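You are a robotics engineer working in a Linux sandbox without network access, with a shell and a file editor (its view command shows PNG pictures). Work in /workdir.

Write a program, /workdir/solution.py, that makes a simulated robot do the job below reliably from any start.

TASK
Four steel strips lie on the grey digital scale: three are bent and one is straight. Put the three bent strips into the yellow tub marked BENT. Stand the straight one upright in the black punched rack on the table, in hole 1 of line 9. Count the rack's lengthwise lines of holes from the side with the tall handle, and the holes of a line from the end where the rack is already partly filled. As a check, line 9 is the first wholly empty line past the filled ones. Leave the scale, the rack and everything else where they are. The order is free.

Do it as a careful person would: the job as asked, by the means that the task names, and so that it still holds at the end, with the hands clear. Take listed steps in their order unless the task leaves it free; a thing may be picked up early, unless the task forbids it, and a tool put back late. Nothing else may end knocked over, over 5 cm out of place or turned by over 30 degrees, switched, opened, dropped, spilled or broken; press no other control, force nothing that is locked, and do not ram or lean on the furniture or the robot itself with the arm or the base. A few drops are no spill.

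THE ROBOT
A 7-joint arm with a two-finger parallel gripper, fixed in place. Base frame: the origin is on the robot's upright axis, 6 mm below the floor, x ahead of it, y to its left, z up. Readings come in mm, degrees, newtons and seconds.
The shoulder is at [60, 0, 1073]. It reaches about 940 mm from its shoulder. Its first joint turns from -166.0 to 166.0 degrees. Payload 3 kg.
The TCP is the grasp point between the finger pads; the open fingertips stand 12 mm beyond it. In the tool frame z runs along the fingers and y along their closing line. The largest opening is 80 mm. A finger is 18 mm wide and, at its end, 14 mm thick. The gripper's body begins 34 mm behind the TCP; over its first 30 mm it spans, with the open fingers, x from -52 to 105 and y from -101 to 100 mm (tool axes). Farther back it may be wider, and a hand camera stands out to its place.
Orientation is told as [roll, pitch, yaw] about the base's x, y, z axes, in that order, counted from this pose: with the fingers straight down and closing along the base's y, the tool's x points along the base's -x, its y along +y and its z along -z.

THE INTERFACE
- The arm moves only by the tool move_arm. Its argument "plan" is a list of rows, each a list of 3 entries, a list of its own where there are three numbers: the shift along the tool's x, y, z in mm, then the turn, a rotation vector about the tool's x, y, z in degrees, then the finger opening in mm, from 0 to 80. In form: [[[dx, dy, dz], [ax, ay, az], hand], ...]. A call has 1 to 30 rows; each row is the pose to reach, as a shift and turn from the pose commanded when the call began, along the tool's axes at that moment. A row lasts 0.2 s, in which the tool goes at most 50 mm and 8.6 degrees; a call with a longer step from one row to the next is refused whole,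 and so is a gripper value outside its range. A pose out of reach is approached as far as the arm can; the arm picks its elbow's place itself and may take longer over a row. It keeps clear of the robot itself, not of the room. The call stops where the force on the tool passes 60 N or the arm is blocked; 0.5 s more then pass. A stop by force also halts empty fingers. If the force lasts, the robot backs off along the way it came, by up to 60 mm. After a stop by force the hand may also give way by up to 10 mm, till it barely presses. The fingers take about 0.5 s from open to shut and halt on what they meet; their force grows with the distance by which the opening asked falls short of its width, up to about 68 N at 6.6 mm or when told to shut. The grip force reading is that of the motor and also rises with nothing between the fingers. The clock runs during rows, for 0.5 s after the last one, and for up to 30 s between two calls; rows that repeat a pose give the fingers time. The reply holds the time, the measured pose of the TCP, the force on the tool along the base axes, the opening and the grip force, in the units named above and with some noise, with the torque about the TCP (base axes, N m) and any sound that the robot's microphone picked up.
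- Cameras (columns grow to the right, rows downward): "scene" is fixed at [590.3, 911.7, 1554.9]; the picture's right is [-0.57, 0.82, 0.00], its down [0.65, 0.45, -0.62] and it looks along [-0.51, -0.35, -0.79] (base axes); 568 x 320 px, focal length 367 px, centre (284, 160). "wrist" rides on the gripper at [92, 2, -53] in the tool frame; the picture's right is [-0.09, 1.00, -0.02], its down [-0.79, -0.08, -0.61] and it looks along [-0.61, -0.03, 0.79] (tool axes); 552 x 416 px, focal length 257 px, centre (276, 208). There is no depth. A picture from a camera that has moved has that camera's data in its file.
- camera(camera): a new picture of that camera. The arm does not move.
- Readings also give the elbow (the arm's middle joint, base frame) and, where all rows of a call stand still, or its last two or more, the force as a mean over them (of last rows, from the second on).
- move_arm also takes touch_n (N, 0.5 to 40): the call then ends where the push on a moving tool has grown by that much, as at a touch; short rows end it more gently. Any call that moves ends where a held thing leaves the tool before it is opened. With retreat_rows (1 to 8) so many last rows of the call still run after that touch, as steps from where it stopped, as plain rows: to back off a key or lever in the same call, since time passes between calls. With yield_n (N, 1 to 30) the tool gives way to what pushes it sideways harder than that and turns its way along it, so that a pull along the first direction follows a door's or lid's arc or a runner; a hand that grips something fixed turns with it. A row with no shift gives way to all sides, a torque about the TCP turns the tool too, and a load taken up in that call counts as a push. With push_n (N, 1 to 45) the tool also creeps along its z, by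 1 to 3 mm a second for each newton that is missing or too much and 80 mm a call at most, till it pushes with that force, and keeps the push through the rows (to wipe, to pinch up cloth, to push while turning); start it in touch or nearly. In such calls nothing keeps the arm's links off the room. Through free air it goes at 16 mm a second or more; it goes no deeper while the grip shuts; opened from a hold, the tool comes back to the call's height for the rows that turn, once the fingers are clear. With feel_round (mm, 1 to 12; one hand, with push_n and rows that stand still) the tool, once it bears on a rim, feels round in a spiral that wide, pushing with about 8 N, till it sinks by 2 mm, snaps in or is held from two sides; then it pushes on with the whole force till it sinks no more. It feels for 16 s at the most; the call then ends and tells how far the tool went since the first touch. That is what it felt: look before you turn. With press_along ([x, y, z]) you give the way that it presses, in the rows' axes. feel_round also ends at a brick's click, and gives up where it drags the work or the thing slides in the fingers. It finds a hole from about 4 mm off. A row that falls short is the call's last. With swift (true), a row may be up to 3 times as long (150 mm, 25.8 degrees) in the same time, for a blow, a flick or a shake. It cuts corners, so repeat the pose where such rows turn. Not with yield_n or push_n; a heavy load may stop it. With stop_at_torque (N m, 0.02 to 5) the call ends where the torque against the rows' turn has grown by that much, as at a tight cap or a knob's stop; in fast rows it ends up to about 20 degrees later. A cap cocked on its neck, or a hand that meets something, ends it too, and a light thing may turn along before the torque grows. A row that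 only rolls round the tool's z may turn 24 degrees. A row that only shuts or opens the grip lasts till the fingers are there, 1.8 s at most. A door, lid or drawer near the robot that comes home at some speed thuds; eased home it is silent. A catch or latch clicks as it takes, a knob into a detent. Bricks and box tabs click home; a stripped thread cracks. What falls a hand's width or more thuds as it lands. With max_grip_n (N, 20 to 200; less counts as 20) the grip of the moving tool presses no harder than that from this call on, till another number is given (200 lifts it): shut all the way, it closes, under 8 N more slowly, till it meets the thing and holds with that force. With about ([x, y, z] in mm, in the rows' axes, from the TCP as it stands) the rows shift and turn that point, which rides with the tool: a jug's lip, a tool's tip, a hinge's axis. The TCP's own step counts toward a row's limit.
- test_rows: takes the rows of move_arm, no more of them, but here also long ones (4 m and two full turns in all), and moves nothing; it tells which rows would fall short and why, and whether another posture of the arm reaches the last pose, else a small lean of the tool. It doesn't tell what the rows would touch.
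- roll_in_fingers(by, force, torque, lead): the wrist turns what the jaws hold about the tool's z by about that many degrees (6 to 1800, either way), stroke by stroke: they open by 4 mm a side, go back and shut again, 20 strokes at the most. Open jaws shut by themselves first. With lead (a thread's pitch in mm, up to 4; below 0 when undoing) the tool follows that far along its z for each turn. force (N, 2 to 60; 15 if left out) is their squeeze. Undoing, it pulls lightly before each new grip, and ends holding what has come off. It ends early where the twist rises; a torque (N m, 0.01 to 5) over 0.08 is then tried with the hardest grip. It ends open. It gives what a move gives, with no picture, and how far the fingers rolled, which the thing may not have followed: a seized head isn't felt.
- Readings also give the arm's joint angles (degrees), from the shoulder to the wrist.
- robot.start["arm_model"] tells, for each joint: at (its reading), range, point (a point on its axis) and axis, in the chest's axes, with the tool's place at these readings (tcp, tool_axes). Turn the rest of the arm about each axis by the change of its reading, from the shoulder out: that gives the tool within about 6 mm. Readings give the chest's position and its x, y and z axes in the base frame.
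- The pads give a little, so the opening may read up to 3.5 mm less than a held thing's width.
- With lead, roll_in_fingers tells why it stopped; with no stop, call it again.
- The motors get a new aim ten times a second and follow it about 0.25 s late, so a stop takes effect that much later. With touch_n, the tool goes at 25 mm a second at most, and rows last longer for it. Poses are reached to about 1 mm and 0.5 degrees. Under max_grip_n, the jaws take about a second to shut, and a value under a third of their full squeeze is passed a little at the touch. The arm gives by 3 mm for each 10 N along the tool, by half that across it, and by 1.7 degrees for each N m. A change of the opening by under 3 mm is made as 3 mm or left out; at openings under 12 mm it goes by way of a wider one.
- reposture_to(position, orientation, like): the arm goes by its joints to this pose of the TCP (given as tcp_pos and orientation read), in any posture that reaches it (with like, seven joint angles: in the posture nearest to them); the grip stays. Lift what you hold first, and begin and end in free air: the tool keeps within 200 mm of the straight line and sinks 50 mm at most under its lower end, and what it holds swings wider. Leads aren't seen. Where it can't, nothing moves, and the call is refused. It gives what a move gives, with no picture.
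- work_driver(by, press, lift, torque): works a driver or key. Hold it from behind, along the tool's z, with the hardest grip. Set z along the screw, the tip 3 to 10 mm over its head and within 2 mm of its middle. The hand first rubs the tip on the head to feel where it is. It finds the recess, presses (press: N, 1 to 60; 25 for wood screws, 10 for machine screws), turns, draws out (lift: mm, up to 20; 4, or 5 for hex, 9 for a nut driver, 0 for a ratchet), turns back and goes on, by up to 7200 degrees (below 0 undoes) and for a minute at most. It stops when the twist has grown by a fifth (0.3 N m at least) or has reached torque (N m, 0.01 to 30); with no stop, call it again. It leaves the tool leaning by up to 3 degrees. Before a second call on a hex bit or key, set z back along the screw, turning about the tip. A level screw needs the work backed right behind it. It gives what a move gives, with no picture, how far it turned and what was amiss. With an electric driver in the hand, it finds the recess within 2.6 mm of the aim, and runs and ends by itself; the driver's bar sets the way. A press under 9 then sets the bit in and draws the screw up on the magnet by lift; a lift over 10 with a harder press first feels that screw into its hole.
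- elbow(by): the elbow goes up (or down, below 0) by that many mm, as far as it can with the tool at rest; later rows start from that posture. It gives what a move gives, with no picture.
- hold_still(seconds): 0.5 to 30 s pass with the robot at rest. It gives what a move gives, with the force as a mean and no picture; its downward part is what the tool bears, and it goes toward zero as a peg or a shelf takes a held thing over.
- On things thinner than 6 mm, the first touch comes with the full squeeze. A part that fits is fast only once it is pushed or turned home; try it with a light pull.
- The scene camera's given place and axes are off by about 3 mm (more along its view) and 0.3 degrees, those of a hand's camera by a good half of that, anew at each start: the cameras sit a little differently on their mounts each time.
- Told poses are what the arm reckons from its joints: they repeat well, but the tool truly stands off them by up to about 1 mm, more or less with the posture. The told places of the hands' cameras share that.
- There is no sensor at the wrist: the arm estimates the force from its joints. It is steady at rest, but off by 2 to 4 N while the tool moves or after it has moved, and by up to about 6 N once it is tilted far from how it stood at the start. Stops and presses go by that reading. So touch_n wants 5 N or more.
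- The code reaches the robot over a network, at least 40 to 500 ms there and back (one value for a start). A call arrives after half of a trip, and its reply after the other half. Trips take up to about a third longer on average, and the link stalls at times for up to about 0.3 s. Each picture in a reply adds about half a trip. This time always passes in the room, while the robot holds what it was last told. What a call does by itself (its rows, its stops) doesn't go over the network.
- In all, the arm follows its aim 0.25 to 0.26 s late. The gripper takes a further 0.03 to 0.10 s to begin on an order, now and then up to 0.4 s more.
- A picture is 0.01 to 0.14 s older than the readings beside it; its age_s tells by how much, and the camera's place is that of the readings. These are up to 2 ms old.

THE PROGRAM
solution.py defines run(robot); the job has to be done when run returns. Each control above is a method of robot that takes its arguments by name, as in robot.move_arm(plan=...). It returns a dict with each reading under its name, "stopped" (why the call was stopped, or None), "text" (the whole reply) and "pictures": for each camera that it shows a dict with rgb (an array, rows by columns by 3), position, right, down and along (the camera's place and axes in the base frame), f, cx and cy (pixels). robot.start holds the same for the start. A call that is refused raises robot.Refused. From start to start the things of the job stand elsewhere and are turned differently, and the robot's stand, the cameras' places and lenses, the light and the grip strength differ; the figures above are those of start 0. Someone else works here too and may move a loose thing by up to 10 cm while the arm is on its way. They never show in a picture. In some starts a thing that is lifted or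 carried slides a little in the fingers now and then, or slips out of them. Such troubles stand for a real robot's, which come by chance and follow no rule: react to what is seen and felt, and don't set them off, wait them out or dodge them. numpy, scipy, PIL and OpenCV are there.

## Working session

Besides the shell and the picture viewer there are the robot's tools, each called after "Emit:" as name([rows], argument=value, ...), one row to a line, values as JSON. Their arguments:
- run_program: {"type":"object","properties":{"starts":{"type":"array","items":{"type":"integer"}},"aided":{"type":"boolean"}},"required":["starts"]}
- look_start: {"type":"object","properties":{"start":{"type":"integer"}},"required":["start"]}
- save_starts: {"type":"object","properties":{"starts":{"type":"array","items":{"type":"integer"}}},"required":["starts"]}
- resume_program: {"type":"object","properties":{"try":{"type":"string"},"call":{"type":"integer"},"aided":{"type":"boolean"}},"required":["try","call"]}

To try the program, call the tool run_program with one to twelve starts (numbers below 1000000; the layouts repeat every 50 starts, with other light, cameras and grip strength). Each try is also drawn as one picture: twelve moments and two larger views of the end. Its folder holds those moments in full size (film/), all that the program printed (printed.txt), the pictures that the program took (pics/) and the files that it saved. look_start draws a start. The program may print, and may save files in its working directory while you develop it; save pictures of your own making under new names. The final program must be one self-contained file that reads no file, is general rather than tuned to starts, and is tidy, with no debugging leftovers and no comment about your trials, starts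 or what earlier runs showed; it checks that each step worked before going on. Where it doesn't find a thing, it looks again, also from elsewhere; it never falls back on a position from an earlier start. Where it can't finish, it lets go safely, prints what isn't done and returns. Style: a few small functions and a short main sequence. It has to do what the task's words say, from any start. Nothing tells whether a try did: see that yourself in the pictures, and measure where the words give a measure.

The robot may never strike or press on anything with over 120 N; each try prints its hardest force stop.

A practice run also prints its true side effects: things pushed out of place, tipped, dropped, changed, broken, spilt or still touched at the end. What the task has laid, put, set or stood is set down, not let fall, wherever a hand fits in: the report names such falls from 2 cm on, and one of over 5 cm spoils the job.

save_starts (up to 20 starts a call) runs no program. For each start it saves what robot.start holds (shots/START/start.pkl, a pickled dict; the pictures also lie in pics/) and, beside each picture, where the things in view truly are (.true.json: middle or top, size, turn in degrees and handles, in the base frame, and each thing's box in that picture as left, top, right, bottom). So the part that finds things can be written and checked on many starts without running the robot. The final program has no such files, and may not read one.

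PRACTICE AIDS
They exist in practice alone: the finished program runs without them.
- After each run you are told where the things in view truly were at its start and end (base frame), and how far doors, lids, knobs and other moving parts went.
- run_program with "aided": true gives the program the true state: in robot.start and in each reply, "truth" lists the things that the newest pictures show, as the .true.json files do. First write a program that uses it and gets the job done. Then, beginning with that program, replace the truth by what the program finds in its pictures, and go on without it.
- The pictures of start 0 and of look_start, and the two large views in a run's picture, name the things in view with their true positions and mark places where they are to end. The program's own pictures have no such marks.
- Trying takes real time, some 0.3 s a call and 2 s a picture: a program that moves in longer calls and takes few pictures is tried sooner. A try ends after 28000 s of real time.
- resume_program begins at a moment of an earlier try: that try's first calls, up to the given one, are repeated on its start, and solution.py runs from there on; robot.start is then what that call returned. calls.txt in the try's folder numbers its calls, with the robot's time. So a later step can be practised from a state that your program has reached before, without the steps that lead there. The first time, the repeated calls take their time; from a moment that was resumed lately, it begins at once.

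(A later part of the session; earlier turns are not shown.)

```bash
cd /workdir; ls; wc -l src/*.py; cat src/a_head.py src/b_pics.py src/c_find.py
```

```text
__pycache__
dev
pics
runs
shots
solution.py
src
start0
tmp
  106 src/a_head.py
   81 src/b_pics.py
   61 src/c_find.py
  107 src/d_rack.py
  107 src/e_strips.py
  175 src/f_arm.py
  186 src/g_bench.py
   64 src/h_plan.py
  281 src/i_job.py
 1168 total
"""Sort the steel strips on the scale: the bent ones into the tub, the straight one into the rack.

Lengths are in mm and angles in degrees. Places and directions in the level plane are complex
numbers x + iy of the base frame, so that a product with a unit number is a turn.
"""
from collections import Counter, namedtuple
from contextlib import suppress
from itertools import cycle, product

import cv2
import numpy as np
from scipy import ndimage, optimize
from scipy.spatial.transform import Rotation

TABLE_HEIGHT = 750                      # of an ordinary table; only aims the first looks
SCALE_SIZE, SCALE_HEIGHT = 168 + 218j, 18
DISPLAY_AT, DISPLAY_SIZE, BUTTON_AT = 86j, 60 + 24j, -54.5 + 86j
NAME_AT, NAME_SIZE = -90j, 46 + 14j
TUB_SIZE, TUB_HEIGHT, TUB_FLOOR = 156 + 111j, 50, 4
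RACK_HEIGHT, HOLE_DEPTH, HOLE_RADIUS = 50, 43, 3.9
RACK_PARTS = ((282 + 12j, 606 + 162j, 0), (150 + 42j, 310 + 66j, 22), (283 + 90j, 440 + 12j, 200))
HOLE_PITCH, LINE_PITCH, LINES, GOAL_LINE = 12.8, 9.7, 15, 9
LEG, STRIP_WIDTH = 32, 5                # a strip is two legs, in line or at an angle
FINGERTIP, FINGER_HALF, FINGER_THICK = 12, 9, 14
EASY_STRETCH, MOST_STRETCH = 690, 705   # of the arm, from the shoulder to the wrist
END_TILT, UPRIGHT = -20, 70             # of the hand as it takes the straight strip, and as it stands it
OVERHANG, END_SINK = 20, 5              # of that strip over the scale's edge, and of the fingertips under it
FREE_LENGTH = 56                        # from the middle of that grip to the strip's tip
UNFOLDED = {1: -45, 3: 60, 5: 0}        # joints, by index, that open the arm upward
OVERHEAD, IN_FRONT = (45, -40, 0, 45, 0, 0, 45), (45, -15, 0, 130, 0, 65, 45)       # postures of the arm
BENT_STRIPS = 3
CLEAR, FAINT = 0.33, 0.25               # scores from which on a strip is plainly one, and may be one
FEELS = ((-1, 0), (-3.5, 0), (1.5, 0), (-6, 0), (-1, 1.8), (-1, -1.8),      # leans, and shifts aside,
         (-9, 0), (4, 0), (-4, 1.8), (-4, -1.8), (-12, 0), (7, 0))          # to feel for the hole with
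STRIP_SHOWS = 1.5                       # height of a lying strip's outline over what it lies on

Thing = namedtuple("Thing", "at way z")             # middle, direction of its x, height of its top
Rack = namedtuple("Rack", "at along across z")      # goal hole, steps to next hole and line before, top
Strip = namedtuple("Strip", "at legs z score")      # knee, directions of the legs, what it lies on
Grasp = namedtuple("Grasp", "at azimuth tilt opening")      # at: under the fingertips' lowest edge


class Trouble(Exception):
    """A step didn't work."""


class FallsShort(Trouble):
    """The arm got only part of the way to a pose, and touches nothing."""


# ---------------------------------------------------------------- plane geometry

def unit(degrees):
    return np.exp(1j * np.radians(degrees))


def angle(way):
    return np.degrees(np.angle(way))


def xyz(at, z):
    return np.stack(np.broadcast_arrays(np.real(at), np.imag(at), z), -1).astype(float)


def level(point):
    return point[..., 0] + 1j * point[..., 1]


def outline(size, radius, step, middle=0):
    """Points round a rounded rectangle, and the edges there (see edges)."""
    corners = [complex(sx * (size.real / 2 - radius), sy * (size.imag / 2 - radius))
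               for sx, sy in ((1, 1), (-1, 1), (-1, -1), (1, -1))]
    path = np.concatenate([c + radius * unit(90 * k + np.linspace(0, 90, 10))
                           for k, c in enumerate(corners)] + [[corners[0] + radius]])
    length = np.r_[0, np.cumsum(abs(np.diff(path)))]
    points = np.interp(np.linspace(0, length[-1], round(length[-1] / step), endpoint=False), length, path)
    return middle + points, -unit(2 * angle(np.roll(points, -1) - np.roll(points, 1)))


def outside(at, thing, size):
    """How far places lie outside a thing's rectangle; below 0 inside it."""
    local = (at - thing.at) / thing.way
    return np.maximum(abs(local.real) - size.real / 2, abs(local.imag) - size.imag / 2)


def distance(places, others):
    """From each place to the nearest of the others."""
    return abs(np.asarray(places)[..., None] - others).min(-1, initial=np.inf)


def spine(strip):
    return np.concatenate([strip.at + leg * np.linspace(0, LEG, 17) for leg in strip.legs])


def is_bent(strip):
    return abs(angle(-strip.legs[0] / strip.legs[1])) > 12


def climb(score, steps):
    """The change of a few numbers, of about these steps, at which score is highest."""
    simplex = np.vstack([np.zeros(len(steps)), np.diag(steps)])
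    best = optimize.minimize(lambda x: -score(x), simplex[0], method="Nelder-Mead",
                             options=dict(initial_simplex=simplex, xatol=0.03, fatol=1e-3))
    return best.x, -best.fun


# ---------------------------------------------------------------- pictures

class View:
    """A picture with its camera; mount is the hand camera's shift and turn off its told place."""

    def __init__(self, picture, tool=np.eye(3), mount=np.zeros(6)):
        self.picture, self.tool, self.mount = picture, tool, mount
        self.rgb = np.ascontiguousarray(picture["rgb"], np.uint8)
        self.clear = np.ones(self.rgb.shape[:2], np.uint8)

    @property
    def eye(self):
        return self.picture["position"] + self.tool @ self.mount[:3]

    def pixels(self, points):
        p = self.picture
        turn = Rotation.from_rotvec(self.tool @ self.mount[3:], degrees=True).as_matrix()
        rays = (points - self.eye) @ (turn @ np.column_stack([p["right"], p["down"], p["along"]]))
        return p["f"] * rays[..., :2] / np.maximum(rays[..., 2:], 10) + [p["cx"] - 0.5, p["cy"] - 0.5]

    def shows(self, points):
        return ndimage.map_coordinates(self.clear, self.pixels(points).T[::-1], order=0) > 0

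    def silhouette(self, points):
        hull = cv2.convexHull(np.round(self.pixels(points) * 8).astype(np.int32))
        return cv2.fillConvexPoly(np.zeros_like(self.clear), hull, 1, shift=3)

    def hide_fingers(self, tcp, opening):
        for side in (-1, 1):
            corners = [(x, side * (opening / 2 + y), z) for x in (-13, 13)
                       for y, z in ((-3, 13), (17, 13), (-3, -10), (5, -45), (32, -20), (32, -45))]
            self.clear[self.silhouette(tcp + np.array(corners) @ self.tool.T) > 0] = 0

    def rescale(self, at, z, size):
        """Place and height of a thing that seems size times too large when taken to be at z."""
        return level(self.eye) + (at - level(self.eye)) / size, self.eye[2] + (z - self.eye[2]) / size


class Grid:
    """A level square of cells onto which pictures are laid flat."""

    def __init__(self, middle, z, half, step):
        ticks = np.arange(-half, half, step)
        self.at, self.z, self.step = middle + ticks + 1j * ticks[:, None], z, step

    def lay(self, view):
        """The picture on the cells, and which cells it shows."""
        pixels = view.pixels(xyz(self.at, self.z)).astype(np.float32)
        seen = cv2.erode(cv2.remap(view.clear, pixels, None, cv2.INTER_NEAREST), np.ones((5, 5)))
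        return cv2.remap(view.rgb, pixels, None, cv2.INTER_CUBIC, borderMode=cv2.BORDER_REPLICATE), seen

    def read(self, field, at):
        cell = (at - self.at[0, 0]) / self.step
        return ndimage.map_coordinates(field, [cell.imag, cell.real], order=1)

    def fit(self, field, points, values):
        """How well a field bears out a figure, given as the values expected at its points."""
        return np.mean((self.read(field, points) * np.conj(values)).real)

    def sweep(self, field, points, values):
        """The same as fit, with the figure's origin on each cell in turn."""
        cells = points / self.step
        reach = int(max(abs(cells.real).max(), abs(cells.imag).max())) + 1
        ticks = np.arange(-reach, reach + 1)[:, None]
        rows, columns = (np.maximum(0, 1 - abs(ticks - part)) for part in (cells.imag, cells.real))
        kernel = (rows * values) @ columns.T / len(points)
        return sum(cv2.filter2D(np.float32(part(field)), -1, np.float32(part(kernel)), borderType=cv2.BORDER_CONSTANT)
                   for part in (np.real, np.imag) if part(kernel).any())


def shade(image):
    return np.log(np.float32(image) + 20)


def edges(image, faint):
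    """For each cell a number up to 1 in size: the square of the normal of the edge there."""
    down, across = np.gradient(cv2.GaussianBlur(image, (0, 0), 0.7), axis=(0, 1))
    slope = np.atleast_3d(across + 1j * down)
    return np.mean(slope ** 2, -1) / (np.mean(abs(slope) ** 2, -1) + faint ** 2)


# ---------------------------------------------------------------- finding the scale and the tub

def find_figure(grid, rate):
    """Where rate(fit, way) of a figure is highest: its place, its way with its size as length, the rating."""
    ways = unit(np.arange(0, 360, 3))
    scores = np.array([rate(grid.sweep, way) for way in ways])
    k, row, column = np.unravel_index(scores.argmax(), scores.shape)

    def pose(x):
        return grid.at[row, column] + complex(x[0], x[1]), ways[k] * unit(x[2]), 1 + x[3] / 100

    def score(x):
        at, way, size = pose(x)
        return rate(lambda field, points, values: grid.fit(field, at + points * size, values), way) - (x[3] / 25) ** 2

    best, value = climb(score, [2, 2, 2, 2])
    at, way, size = pose(best)
    DBG('figure', value, scores.max(), best[3], np.max(scores.max(0) * (abs(grid.at - grid.at[row, column]) > 7)))
    return at, way * size, value


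def find_scale(views, near, z, reach):
    """The scale, known by its outline, its display and its plain top; None if it isn't seen.

    With a single view, z may be a guess: the height is then told by how large the scale seems.
    """
    grid = Grid(near, z, reach, 2.5)
    field = np.mean([edges(shade(image), 0.02) * seen for image, seen in map(grid.lay, views)], 0)
    rough = cv2.blur(abs(field), (45, 45))
    points, values = np.hstack([outline(SCALE_SIZE, 18, 2), outline(DISPLAY_SIZE, 1, 1, DISPLAY_AT)])
    at, way, score = find_figure(grid, lambda fit, way: fit(field, points * way, values * way ** 2)
                                 - fit(rough, np.zeros(1), 0.5))
    if len(views) == 1:
        (at, z), way = views[0].rescale(at, z, abs(way)), way / abs(way)
    DBG('scale', score)
    return Thing(at, way, z) if score > 0.35 else None


def yellow(view):
    """From -1 to 1 for each pixel, with the colour cast taken out by the brightest ones."""
    rgb = cv2.GaussianBlur(np.float32(view.rgb), (0, 0), 1) + 3
    light = rgb[(rgb.max(-1) < 250) & (view.clear > 0)]
    light = light[light.min(-1) >= np.percentile(light.min(-1), 85)]
    red, green, blue = np.moveaxis(np.log(rgb / np.median(light, 0)), -1, 0)
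    return np.clip(np.minimum(green - blue - 0.22, 0.8 * (green - blue) - abs(red - green)) * 10, -1, 1) * view.clear


def find_tub(view, near, table, reach):
    """The tub, known by the two edges of its rim and the yellow within; and how plainly it shows."""
    grid = Grid(near, table + TUB_HEIGHT, reach, 2.5)
    image, seen = grid.lay(view)
    colour = cv2.remap(yellow(view), view.pixels(xyz(grid.at, grid.z)).astype(np.float32), None, cv2.INTER_LINEAR)
    field = edges(shade(image), 0.03) * seen
    points, values = np.hstack([outline(TUB_SIZE, 18, 1.2), outline(TUB_SIZE - (12 + 12j), 12, 2.4)])
    within = outline(TUB_SIZE - (10 + 10j), 13, 2)[0]
    at, way, score = find_figure(grid, lambda fit, way: fit(field, points * way, values * way ** 2)
                                 + fit(np.minimum(colour, colour / 3), within * way, 1))
    DBG('tub', score)
    return Thing(view.rescale(at, grid.z, abs(way))[0], way / abs(way), grid.z), score
```

```bash
cd /workdir; cat src/d_rack.py src/e_strips.py
```

```text
# ---------------------------------------------------------------- finding the rack

def hole_offsets(line, number):
    """Places of holes from the goal hole, in pitches: along the lines, and toward the handle."""
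    return number - 1 + (line - GOAL_LINE) % 2 / 2 + 1j * (GOAL_LINE - line)


def hole_places(rack, offsets):
    return rack.at + rack.along * offsets.real + rack.across * offsets.imag


def fit_pattern(spots):
    """One hole, the step along a line and the step to the next line, from scattered holes."""
    middle = spots[np.argmax((abs(spots - spots[:, None]) < 35).sum(1))]
    close = spots[np.argsort(abs(spots - middle))[:60]] - middle

    def order(guess):
        local = close / guess
        along, across = local.real / HOLE_PITCH, local.imag / LINE_PITCH
        return [np.exp(2j * np.pi * wave).mean() for wave in (along - across / 2, across, along + across / 2)]

    guesses = np.outer(np.arange(0.92, 1.09, 0.02), unit(np.arange(0, 180, 1.5))).ravel()
    guess = max(guesses, key=lambda g: np.sum(np.abs(order(g))))
    slant, across, _ = np.angle(order(guess)) / (2 * np.pi)
    pattern = guess * np.array([0, HOLE_PITCH, 1j * LINE_PITCH])
    pattern[0] = middle + (slant + across / 2) * pattern[1] + across * pattern[2]
    terms = np.array([(1, i + j % 2 / 2, j) for i, j in product(range(-20, 21), repeat=2)])
    for reach in (50, 90, 150):
        misses = abs(spots[:, None] - terms @ pattern)
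        good = (misses.min(1) < 1.5) & (abs(spots - middle) < reach)
        if good.sum() >= 12:
            pattern = np.linalg.lstsq(terms[misses.argmin(1)][good], spots[good], rcond=None)[0]
    return pattern


def find_holes(view, near, z, reach):
    """A grid, how much each cell looks like a hole's middle (0 where unseen), and the clear holes."""
    grid = Grid(near, z, reach, 0.5)
    image, seen = grid.lay(view)
    ring = unit(np.arange(0, 360, 6))
    roundness = grid.sweep(edges(shade(image).mean(-1), 0.015) * seen, HOLE_RADIUS * ring, ring ** 2)
    spots = grid.at[(roundness == ndimage.maximum_filter(roundness, 13)) & (roundness > 0.4)]
    return grid, (np.clip(roundness, 0, 0.5) - 0.2) * cv2.erode(seen, np.ones((13, 13))), spots


def match_holes(view, rack, spots, slack):
    """Offsets and pixels of those spots that lie on holes of the rack's empty lines."""
    offsets = hole_offsets(*np.mgrid[GOAL_LINE:LINES + 1, 1:11].reshape(2, -1))
    misses = abs(hole_places(rack, offsets)[:, None] - spots)
    found, nearest = np.nonzero(misses < slack)
    return offsets[found], view.pixels(xyz(spots[nearest], rack.z))


def find_rack(view, near, z, reach):
    """The rack and its empty holes in the picture; None unless its filled end and its sides show."""
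    grid, holed, spots = find_holes(view, near, z, reach)
    if len(spots) < 30:
        return None
    origin, along, across = fit_pattern(spots)

    line, number = np.mgrid[-1:LINES + 3, -1:8].reshape(2, -1)
    punched = (line >= 1) & (line <= LINES) & (number >= 1)
    weights = np.where(punched, (line >= GOAL_LINE) | (line == 1), -1)
    offsets = hole_offsets(line, number)
    goals = hole_places(Rack(origin, along, across, z), hole_offsets(*np.mgrid[-12:30, -24:25].reshape(2, -1)))
    racks = [Rack(goals[:, None], end * along, side * across, z) for end, side in product((1, -1), repeat=2)]
    votes = np.array([grid.read(holed, hole_places(rack, offsets)) * weights for rack in racks])
    turn, k = np.unravel_index(votes.sum(-1).argmax(), votes.shape[:2])
    rack, vote = racks[turn]._replace(at=goals[k]), votes[turn, k]

    empty = (line >= GOAL_LINE) & (line <= LINES)
    borders = (empty & (number == 0), empty & (number == 1),
               (line == LINES) & (number >= 1), (line == LINES + 1) & (number >= 1))
    offsets, pixels = match_holes(view, rack, spots, 1)
    DBG('rack', len(spots), len(offsets), *np.sort(votes.sum(-1).ravel())[::-1][:2], *[vote[b].mean() for b in borders])
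    if len(offsets) < 25 or min(vote[border].mean() for border in borders) < 0.06:
        return None
    size = np.sqrt(abs(along * across) / (HOLE_PITCH * LINE_PITCH))
    at, z = view.rescale(rack.at, z, size)
    return Rack(at, rack.along / size, rack.across / size, z), (view, offsets, pixels)


def adjust(rack, sightings):
    """The rack and the hand camera's mount that agree best with the holes of several views.

    Each posture of the arm has a small error of its own; the rack is given for the last one.
    """
    way, side = unit(angle(rack.along)), np.sign((rack.across / rack.along).imag)
    spread = np.r_[0.4, 0.4, np.repeat([1.5, 0.15] + [0.4, 0.04] * len(sightings), 3)]

    def model(x):
        return Rack(rack.at + complex(x[0], x[1]), way * unit(x[3]) * HOLE_PITCH * (1 + x[4] / 100),
                    way * unit(x[3] + 90 * side) * LINE_PITCH * (1 + x[5] / 100), rack.z + x[2])

    def misses(x):
        now, parts = model(x), [x[4:] / spread]
        for (view, offsets, pixels), pose_error in zip(sightings, x[12:].reshape(-1, 6)):
            moved = View(view.picture, view.tool, x[6:12] + pose_error)
            parts.append((moved.pixels(xyz(hole_places(now, offsets), now.z)) - pixels).ravel() / 0.6)
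        return np.concatenate(parts)

    best = optimize.least_squares(misses, np.zeros(4 + len(spread))).x
    DBG('adjust', *best[4:12], *best[-6:-3])
    best[:3] -= sightings[-1][0].tool @ best[-6:-3]
    return model(best), best[6:12]


# ---------------------------------------------------------------- finding the strips

def thin_parts(grid, view):
    """What is left of a picture when all that is wider than a strip is taken out."""
    image, seen = grid.lay(view)
    return shade(image) - shade(cv2.medianBlur(image, 15)), seen


def marked(parts, faint):
    power = np.mean(cv2.GaussianBlur(parts, (0, 0), 0.7) ** 2, -1)
    return power / (power + faint ** 2)


def newly_marked(grid, view, earlier, slack):
    """How plainly each cell shows something that an earlier view didn't show within slack cells."""
    (now, seen), (before, _) = thin_parts(grid, view), thin_parts(grid, earlier)
    now, before = (cv2.GaussianBlur(parts, (0, 0), 0.6) for parts in (now, before))
    around = np.ones((2 * slack + 1, 2 * slack + 1))
    usual = np.minimum(cv2.erode(before, around), 0), np.maximum(cv2.dilate(before, around), 0)
    return marked(now - np.clip(now, *usual), 0.06) * seen


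def newly_standing(views, earlier, at, half, heights):
    """A grid, and how plainly all the views show something new upright over each of its cells."""
    grids = [Grid(at, z, half, 1) for z in heights]
    marks = [np.mean([cv2.blur(newly_marked(grid, view, before, 1), (3, 3)) for grid in grids], 0)
             for view, before in zip(views, earlier)]
    return grids[0], np.mean(np.sqrt(np.abs(marks)), 0) ** 2


def scale_lines(at, scale):
    """The edges that the scale's rim and its printed name make."""
    local, rim = (at - scale.at) / scale.way, abs(outside(at, scale, SCALE_SIZE)) < 7
    sides = rim & (abs(local.real) > SCALE_SIZE.real / 2 - 7)
    name = outside(at - NAME_AT * scale.way, scale, NAME_SIZE) < 0
    return np.select([sides, rim | name], [1, -1]) * scale.way ** 2


def strip_fields(grid, views, scale, earlier=None):
    """Edges and marks of thin things; given earlier views from the same places, of new ones only."""
    edge, mark, count = 0, 0, 0
    for k, view in enumerate(views):
        parts, seen = thin_parts(grid, view)
        count = count + seen
        if earlier:
            new = cv2.blur(newly_marked(grid, view, earlier[k], 2), (3, 3))
            seen = seen * np.clip(3 * cv2.dilate(new, np.ones((5, 5))) - 0.3, 0, 1)
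        edge, mark = edge + seen * edges(parts, 0.025), mark + seen * marked(parts, 0.06)
    lines = 0 if earlier else scale_lines(grid.at, scale)
    edge, mark = edge - 0.8 * lines * np.maximum((edge * np.conj(lines)).real, 0), mark * (1 - abs(lines) / 2)
    return edge / np.maximum(count, 1), mark / np.maximum(count, 1)


def leg_score(fit, edge, mark, leg):
    """Both sides of a leg are edges, with a mark between them and none beside or beyond."""
    middle = np.arange(3, LEG)
    sides = [fit(edge, (middle + side * 2.8j) * leg, -leg ** 2) for side in (1, -1)]
    points = np.concatenate([middle + 2j, middle - 2j, middle + 6j, middle - 6j, LEG + np.arange(1, 7, 0.5)])
    signs = np.where(np.arange(len(points)) < 2 * len(middle), 1, -1)
    return 0.6 * np.minimum(*sides) + 0.9 * fit(mark, points * leg, signs)


def refine_strip(grid, fields, strip):
    def model(x):
        bend = x[3] * is_bent(strip)
        return strip.at + complex(x[0], x[1]), (strip.legs[0] * unit(x[2]), strip.legs[1] * unit(x[2] + bend))

    def scores(x):
        at, legs = model(x)
        return [leg_score(lambda field, points, values: grid.fit(field, at + points, values), *fields, leg)
                for leg in legs]

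    best = climb(lambda x: sum(scores(x)), [1, 1, 2, 2])[0]
    return Strip(*model(best), strip.z, min(scores(best)))


def centre_lengthwise(grid, edge, strip):
    """Slide a straight strip along itself till the edges of its sides stop at its two ends."""
    beyond = np.linspace(-4.5, 4.5, 10)
    ends = np.array([(LEG - 1.5 + beyond + side) * leg for side, leg in product((-2.8j, 2.8j), strip.legs)])
    values = np.sign(beyond) * strip.legs[0] ** 2
    places = strip.at + strip.legs[0] * np.arange(-10, 10, 0.25)
    return strip._replace(at=max(places, key=lambda at: grid.fit(edge, at + ends, values) - abs(at - strip.at) / 300))


def find_strips(grid, fields, allowed):
    """The strips whose middles lie on the allowed cells, the clearest first."""
    ways = unit(np.arange(0, 360, 5))
    legs = np.array([leg_score(grid.sweep, *fields, way) for way in ways])
    turns = [(180 + bend) // 5 for bend in (0, *range(20, 65, 5))]
    scores = np.max([np.minimum(legs, np.roll(legs, turn, 0)).max(0) for turn in turns], 0) * allowed
    strips = []
    for _ in range(12):
        row, column = np.unravel_index(scores.argmax(), scores.shape)
        if scores[row, column] < 0.2:
            break
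        here = legs[:, row, column]
        k, turn = max(product(range(len(ways)), turns), key=lambda p: min(here[p[0]], here[p[0] - p[1]]))
        strip = Strip(grid.at[row, column], (ways[k], ways[k - turn]), grid.z - STRIP_SHOWS, 0)
        scores[distance(grid.at, spine(strip)) < 8] = 0
        strip = refine_strip(grid, fields, strip)
        if all(np.mean(distance(spine(strip), spine(other)) < 4) < 0.25 for other in strips):
            strips.append(strip if is_bent(strip) else centre_lengthwise(grid, fields[0], strip))
    DBG('strips', *[f'{"SB"[int(is_bent(s))]}{s.score:.2f}@{s.at:.0f}' for s in strips])
    return sorted(strips, key=lambda strip: -strip.score)
```

```bash
cd /workdir; cat src/f_arm.py src/g_bench.py
```

```text
# ---------------------------------------------------------------- the arm

def tool_axes(azimuth, tilt):
    """Fingers down with the camera's side toward azimuth, then that side raised by tilt."""
    return Rotation.from_euler("ZY", [azimuth, -tilt], degrees=True).as_matrix() * [1, -1, -1]


def nearest_turn(degrees, to):
    return to + (degrees - to + 180) % 360 - 180


def row(tcp, tool, to_tcp, to_tool, opening):
    """The row of move_arm that leads from one pose to another."""
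    turn = Rotation.from_matrix(tool.T @ to_tool).as_rotvec(degrees=True)
    return [((to_tcp - tcp) @ tool).tolist(), turn.tolist(), float(opening)]


def pose_at(start, joints):
    """The TCP and the tool's axes at these joint angles."""
    model = start["arm_model"]
    tcp, tool = np.array(model["tcp"]), np.transpose(model["tool_axes"])
    for k in reversed(range(len(joints))):
        turn = Rotation.from_rotvec(np.multiply(model["axis"][k], joints[k] - model["at"][k]), degrees=True)
        tcp, tool = model["point"][k] + turn.apply(tcp - model["point"][k]), turn.as_matrix() @ tool
    return tcp + start["chest position"], tool


def unhook(robot):
    """If the arm lies hooked round the robot's own mast, bring it to the front by way of overhead.

    Gives the newest readings.
    """
    start = reply = robot.start
    joints = start["joint angles"]
    DBG('unhook?', robot.test_rows(plan=[row(*pose_at(start, joints), *pose_at(start, IN_FRONT), 80)])["text"])
    if "robot's body" in robot.test_rows(plan=[row(*pose_at(start, joints), *pose_at(start, IN_FRONT), 80)])["text"]:
        postures = [joints, [UNFOLDED.get(k, now) for k, now in enumerate(joints)], OVERHEAD, IN_FRONT]
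        for like in np.vstack([np.linspace(*leg, 5)[1:] for leg in zip(postures, postures[1:])]):
            tcp, tool = pose_at(start, like)
            orientation = Rotation.from_matrix(tool * [-1, 1, -1]).as_euler("xyz", degrees=True)
            with suppress(robot.Refused):
                reply = robot.reposture_to(position=tcp.tolist(), orientation=orientation.tolist(), like=like.tolist())
            if reply["stopped"]:
                break
    return reply


class Arm:
    """Straight moves of the tool between poses given as place, azimuth and tilt."""

    def __init__(self, robot, readings):
        self.robot, self.mount, self.opening, self.holding = robot, np.zeros(6), 80, False
        self.shoulder = np.add(robot.start["chest position"], robot.start["arm_model"]["point"][1])
        self.azimuth = readings["joint angles"][0] + 180 - readings["joint angles"][6]
        self.note(readings)
        self.aim = self.azimuth, self.tilt
        self.load, self.load_tilt = np.zeros(3), 0      # the held strip's middle, and the tilt that levels it

    def note(self, reply):
        self.DBG = reply
        self.tcp, self.width = np.array(reply["tcp_pos"], float), reply["gripper_width"]
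        self.force = np.linalg.norm(reply["wrist_force"])
        self.tool = Rotation.from_euler("xyz", reply["orientation"], degrees=True).as_matrix() * [-1, 1, -1]
        self.azimuth = nearest_turn(angle(level(self.tool[:, 1])) + 90, self.azimuth)
        self.tilt = angle(complex(-self.tool[2, 2], self.tool[2, 0]))
        if self.holding and self.width < 0.6:
            self.holding = False
            raise Trouble("the strip slipped out of the fingers")
        return reply

    @property
    def load_at(self):
        return level(self.tcp + self.tool @ self.load)

    def easy_azimuth(self, at, tilt=0):
        """The azimuth that leaves the wrist in the middle of its range over this place."""
        return angle(at - level(self.shoulder)) + 225 - 3.7 * max(tilt - 20, 0)

    def twist(self, at, azimuth):
        return abs(nearest_turn(azimuth - self.easy_azimuth(at), 0))

    def stretch(self, tcp, azimuth=0, tilt=0):
        """From the shoulder to the wrist, which is 207 mm behind the TCP and 88 mm off the tool's axis."""
        x, y, z = (tcp - self.shoulder) @ tool_axes(azimuth, tilt)
        return np.hypot(np.hypot(x, y) - 88, z - 207)

    def reaches(self, tcp, azimuth, tilt):
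        return self.stretch(tcp, azimuth, tilt) < EASY_STRETCH and self.twist(level(tcp), azimuth) < 128

    def run_rows(self, poses, **options):
        plan = [row(self.tcp, self.tool, pose[:3], tool_axes(*pose[3:]), self.opening) for pose in poses]
        reply = self.robot.move_arm(plan=plan + plan[-1:], **options)
        DBG_move(self, poses, options, reply)
        return self.note(reply)["stopped"]

    def move(self, tcp, aim=None, step=35, **options):
        """Go to a pose; aim is its azimuth and tilt. True if a touch that was asked for ended the move."""
        azimuth, tilt = self.aim = aim or self.aim
        goal = np.r_[tcp, nearest_turn(azimuth, self.easy_azimuth(level(tcp), tilt)), tilt]
        for _ in range(6):
            way = goal - np.r_[self.tcp, self.azimuth, self.tilt]
            count = int(max(np.linalg.norm(way[:3]) / step, np.linalg.norm(way[3:]) / 7.5)) + 1
            stopped = self.run_rows((goal - np.outer(np.arange(count)[::-1] / count, way))[:22], **options)
            if stopped and "touch_n" in options:
                return True
            if not stopped and np.linalg.norm(goal - np.r_[self.tcp, self.azimuth, self.tilt]) < 3:
                return False
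            if stopped or self.force > 15:
                raise Trouble(f"a move ended early ({stopped or 'the hand presses on something'})")
        raise FallsShort("the arm falls short of a pose")

    def carry(self, at, z, aim):
        """Bring the middle of the held strip over a place, with the TCP at height z."""
        self.move(xyz(at - level(tool_axes(*aim) @ self.load), z), aim, step=25)

    def settle(self, tcp, aim=None):
        """Move, and make up for what the arm stops short or beyond."""
        for _ in range(3):
            self.move(tcp, aim, step=15)
            if abs(level(self.tcp - tcp)) < 0.6:
                break

    def lower(self, tcp, step=1.5):
        """Go down to a pose or till a touch. The felt force is noisy, so a touch has to come twice."""
        for _ in range(5):
            before = self.tcp[2]
            if not self.move(tcp, step=step, touch_n=5) or before - self.tcp[2] < 1:
                return
            step = 1.5

    def rise(self, z):
        if z > self.tcp[2] + 3:
            self.move(xyz(level(self.tcp), z), (self.azimuth, self.tilt), step=20)

    def grip(self, opening):
        self.opening, self.holding = opening, False
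        self.note(self.robot.move_arm(plan=[[[0, 0, 0], [0, 0, 0], float(opening)]] * 3))
        DBG('grip', opening, self.width, *self.tcp, self.DBG['gripper_force'], self.DBG['clock'], str(self.DBG['stopped']))

    def take(self, middle, level_tilt, width=STRIP_WIDTH):
        """Shut the fingers on the strip that has its middle here."""
        self.grip(width - 2.5)          # a first touch with the full squeeze can drive it under a finger
        self.grip(0)
        if self.width < 0.6:
            raise Trouble("the fingers shut on nothing")
        self.holding, self.load, self.load_tilt = True, (middle - self.tcp) @ self.tool, level_tilt

    def picture(self):
        reply = self.robot.camera(camera="wrist")
        view = View(reply["pictures"]["wrist"], self.tool, self.mount)
        view.hide_fingers(self.tcp, self.width)
        DBG_snap(self, reply)
        return view

    def station(self, at, z, azimuth, span):
        """A pose in which the camera sees a place from that side and that far, as steeply as can be."""
        start = self.robot.start
        camera, axes = start["pictures"]["wrist"], np.transpose(start["arm_model"]["tool_axes"])
        sight = np.subtract(camera["along"], 0.15 * np.array(camera["down"]))
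        target = (camera["position"] + span * sight - start["tcp_pos"]) @ axes
        easy = self.easy_azimuth(at)
        azimuth = np.clip(nearest_turn(azimuth, easy), easy - 118, easy + 118)
        for short, tilt in product(range(0, 500, 20), range(16, -17, -4)):
            tcp = xyz(at - short * unit(angle(at)), z) - tool_axes(azimuth, tilt) @ target
            if self.reaches(tcp, azimuth, tilt) and tcp[2] > z + 70:
                return tcp, (azimuth, tilt)
        raise Trouble("a place to look at is out of reach")

    def look(self, station):
        self.opening = 0 if self.holding else 80
        with suppress(FallsShort):
            self.move(*station)
        return self.picture()


# ---------------------------------------------------------------- what stands where

class Bench:
    """The places of the scale, the tub and the rack, kept up to date by looking."""

    def __init__(self, arm):
        self.arm, self.scale, self.tub, self.rack = arm, None, None, None
        self.sightings = []             # of the rack's holes, since it last moved
        self.untouched = []             # stations, with their views before any strip was taken
        self.strips = []                # as last seen on the scale, but for the one taken
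        self.grasps = []                # where grasps have been tried so far
        self.side_shifts = cycle((0, 8, 16, 0, 24, 40))     # so that a new look comes from elsewhere
        self.in_tub, self.in_rack = 0, False

    @property
    def table(self):
        return self.scale.z - SCALE_HEIGHT

    @property
    def near_edge(self):
        """From the scale's middle to that of its long edge on the robot's side."""
        return min(self.scale.way * SCALE_SIZE.real * np.array([-0.5, 0.5]), key=lambda to: abs(self.scale.at + to))

    def solids(self):
        """What stands on the table, as boxes: the scale, its button, the tub, the parts of the rack."""
        scale, rack = self.scale, self.rack
        along, across = unit(angle(rack.along)), unit(angle(rack.across))
        button = Thing(scale.at + scale.way * BUTTON_AT, scale.way, scale.z + 5)
        return [(scale, SCALE_SIZE), (button, 18 + 18j), (self.tub, TUB_SIZE)] + [
            (Thing(rack.at + along * at.real + across * at.imag, along, rack.z + top), size)
            for at, size, top in RACK_PARTS]

    def look(self, at, z, side, span):
        station = self.arm.station(at, z, self.arm.easy_azimuth(at) + side, span)
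        view = self.arm.look(station)
        if not self.grasps:
            self.untouched.append((station, view))
        return view

    def look_round_scale(self, first, z, span):
        """Views of the table all round the scale, beginning on one of its sides."""
        for turn, side in ((0, -75), (0, 10), (40, -45), (-40, -45), (90, -45), (-90, -45), (180, -45)):
            at = self.scale.at + self.scale.way * first * unit(turn)
            yield self.look(at, z, side, span), at

    def locate_scale(self):
        """Look where the scene picture shows the scale, then along the whole front of the table."""
        scene = View(self.arm.robot.start["pictures"]["scene"])
        along = scene.picture["along"]
        middle = level(scene.eye + along * (TABLE_HEIGHT - scene.eye[2]) / along[2])
        z = self.scale.z if self.scale else TABLE_HEIGHT + SCALE_HEIGHT
        rough = self.scale or find_scale([scene], middle, z, 500)
        for at in ([rough.at] if rough else []) + list(600 * unit(angle(middle) + np.array([0, -25, 25, -50, 50]))):
            scale = find_scale([self.look(at, z, -75, 340)], at, z, 340)
            if scale:
                self.scale = scale._replace(z=z) if self.rack else scale
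                DBG('scale at', scale.at.real, scale.at.imag, angle(scale.way), scale.z)
                return
        raise Trouble("the scale isn't found")

    def sight_tub(self, view, near):
        """Take the tub's place from a view. A part of it is enough to bear out the known place."""
        tub, score = find_tub(view, near, self.table, 260)
        seen = score > (0.4 if self.tub and abs(tub.at - self.tub.at) < 8 else 0.53)
        if seen:
            reversed_ends = self.tub and (tub.way / self.tub.way).real < 0
            self.tub = tub._replace(way=-tub.way) if reversed_ends else tub
            DBG('tub at', tub.at.real, tub.at.imag, angle(tub.way), tub.z)
        return seen

    def locate_tub(self):
        if not any(self.sight_tub(view, at) for view, at in self.look_round_scale(160j, self.table, 330)):
            raise Trouble("the tub isn't found")

    def tub_stayed(self):
        """Check from above the tub that it is where it was; if it isn't, find it again."""
        before = self.tub
        if not self.sight_tub(self.arm.picture(), before.at):
            self.arm.rise(before.z + 60)
            self.locate_tub()
        return abs(self.tub.at - before.at) < 8 and abs((self.tub.way / before.way).imag) < 0.15

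    def sight_rack(self, view, near, z):
        found = find_rack(view, near, z, 200)
        if found:
            rack, sighting = found
            moved = self.rack is None or abs(rack.at - self.rack.at) > 8
            self.sightings = [sighting] if moved else self.sightings + [sighting]
            self.rack, self.arm.mount[:] = adjust(rack, self.sightings)
            DBG('rack at', self.rack.at.real, self.rack.at.imag, angle(self.rack.along), self.rack.z)
        return found

    def locate_rack(self):
        """Find the rack, and from its holes, seen from several sides, how the hand camera really sits."""
        z = self.table + RACK_HEIGHT
        if not any(self.sight_rack(view, at, z) for view, at in self.look_round_scale(175 - 20j, z, 240)):
            raise Trouble("the rack isn't found")
        for side in (-115, -35, 45, 5, -75):
            at = hole_places(self.rack, -2j)
            self.sight_rack(self.look(at, self.rack.z, side, 175), at, self.rack.z)
            if len(self.sightings) >= 4:
                return
        raise Trouble("the views of the rack don't agree")

    def survey(self):
        """Locate whatever isn't known yet, or no longer."""
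        if not self.scale:
            self.locate_scale()
        if len(self.sightings) < 4:
            self.locate_rack()
            self.scale = self.scale._replace(z=self.rack.z - RACK_HEIGHT + SCALE_HEIGHT)
        if not self.tub:
            self.locate_tub()

    def touched_scale(self, z):
        """Take the scale's height from a touch; a small error in it is the hand camera's."""
        off = z - self.scale.z
        if abs(off) < 5:
            self.scale, self.rack = self.scale._replace(z=z), self.rack._replace(z=self.rack.z + off)
            self.arm.mount[2] -= off

    def locate_strips(self):
        sides = np.array([-120, -75, -30]) + next(self.side_shifts)
        views = [self.look(self.scale.at, self.scale.z, side, 235) for side in sides]
        scale = find_scale(views, self.scale.at, self.scale.z, 260)
        if not scale or abs(scale.at - self.scale.at) > 12:
            before = self.scale
            self.locate_scale()
            if abs(self.scale.at - before.at) > 12:
                raise Trouble("the scale has been moved")
        self.scale = (scale or self.scale)._replace(z=self.scale.z)
        grid = Grid(self.scale.at, self.scale.z + STRIP_SHOWS, 165, 1)
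        on_scale = outside(grid.at, self.scale, SCALE_SIZE) < -2
        self.strips = find_strips(grid, strip_fields(grid, views, self.scale), on_scale)
        return self.strips

    def tub_holds(self, at):
        return outside(at, self.tub, TUB_SIZE) < -10

    def strip_points(self):
        return np.ravel([spine(strip) for strip in self.strips if strip.score > FAINT])

    def look_again(self, at, z):
        """New views from the three earlier stations that are best for a place, and their earlier views."""
        def remoteness(pair):
            return np.linalg.norm(pair[1].eye - xyz(at, z + 100)) - 500 * pair[1].shows(ring).mean()

        ring = xyz(at + 60 * unit(np.arange(0, 360, 30)), z)
        stations, earlier = zip(*sorted(self.untouched, key=remoteness)[:3])
        return [self.arm.look(station) for station in stations], earlier

    def strays(self, toward):
        """Strips that have come to lie off the scale, on the way toward a place."""
        near = self.scale.at + 0.65 * (toward - self.scale.at)
        views, earlier = self.look_again(near, self.table)
        scale, _, tub, rack = (outside(Grid(near, 0, 180, 1).at, *solid) for solid in self.solids()[:4])
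        strips = []
        for z, allowed in ((self.table, (scale > 0) & (tub > -8) & (rack > 0)), (self.rack.z, rack < 0),
                           (self.table + TUB_FLOOR, tub < -12), (self.table + 10, abs(scale - 15) < 15)):
            grid = Grid(near, z + STRIP_SHOWS, 180, 1)
            strips += find_strips(grid, strip_fields(grid, views, self.scale, earlier), allowed)
        return strips

    def standing_strip(self):
        """The foot of a strip that has come to stand on its end between scale and rack, or None."""
        for near in (hole_places(self.rack, -4 + 0j), self.scale.at):
            views, earlier = self.look_again(near, self.scale.z)
            for z in (self.table, self.scale.z, self.rack.z):
                grid, marks = newly_standing(views, earlier, near, 110, z + np.arange(8, 2 * LEG, 6))
                scale, _, _, rack = (outside(grid.at, *solid) < 0 for solid in self.solids()[:4])
                marks *= np.select([scale, rack], [self.scale.z, self.rack.z], self.table) == z
                DBG('standing', z, marks.max())
                if marks.max() > 0.72:
                    return xyz(grid.at[marks > marks.max() - 0.03].mean(), z)
        return None

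    def new_in_goal_hole(self):
        """Whether something new stands over the goal hole, rather than over one next to it."""
        rack = self.rack
        grid, marks = newly_standing(*self.look_again(rack.at, rack.z), rack.at, 50, rack.z + np.array([9, 15, 21]))
        goal, *others = (marks[abs(grid.at - hole) < 2.5].max()
                         for hole in hole_places(rack, np.array([0, 1, 0.5 + 1j, 0.5 - 1j])))
        DBG('hole change', goal, *others)
        return goal > max(0.12, *others)
```

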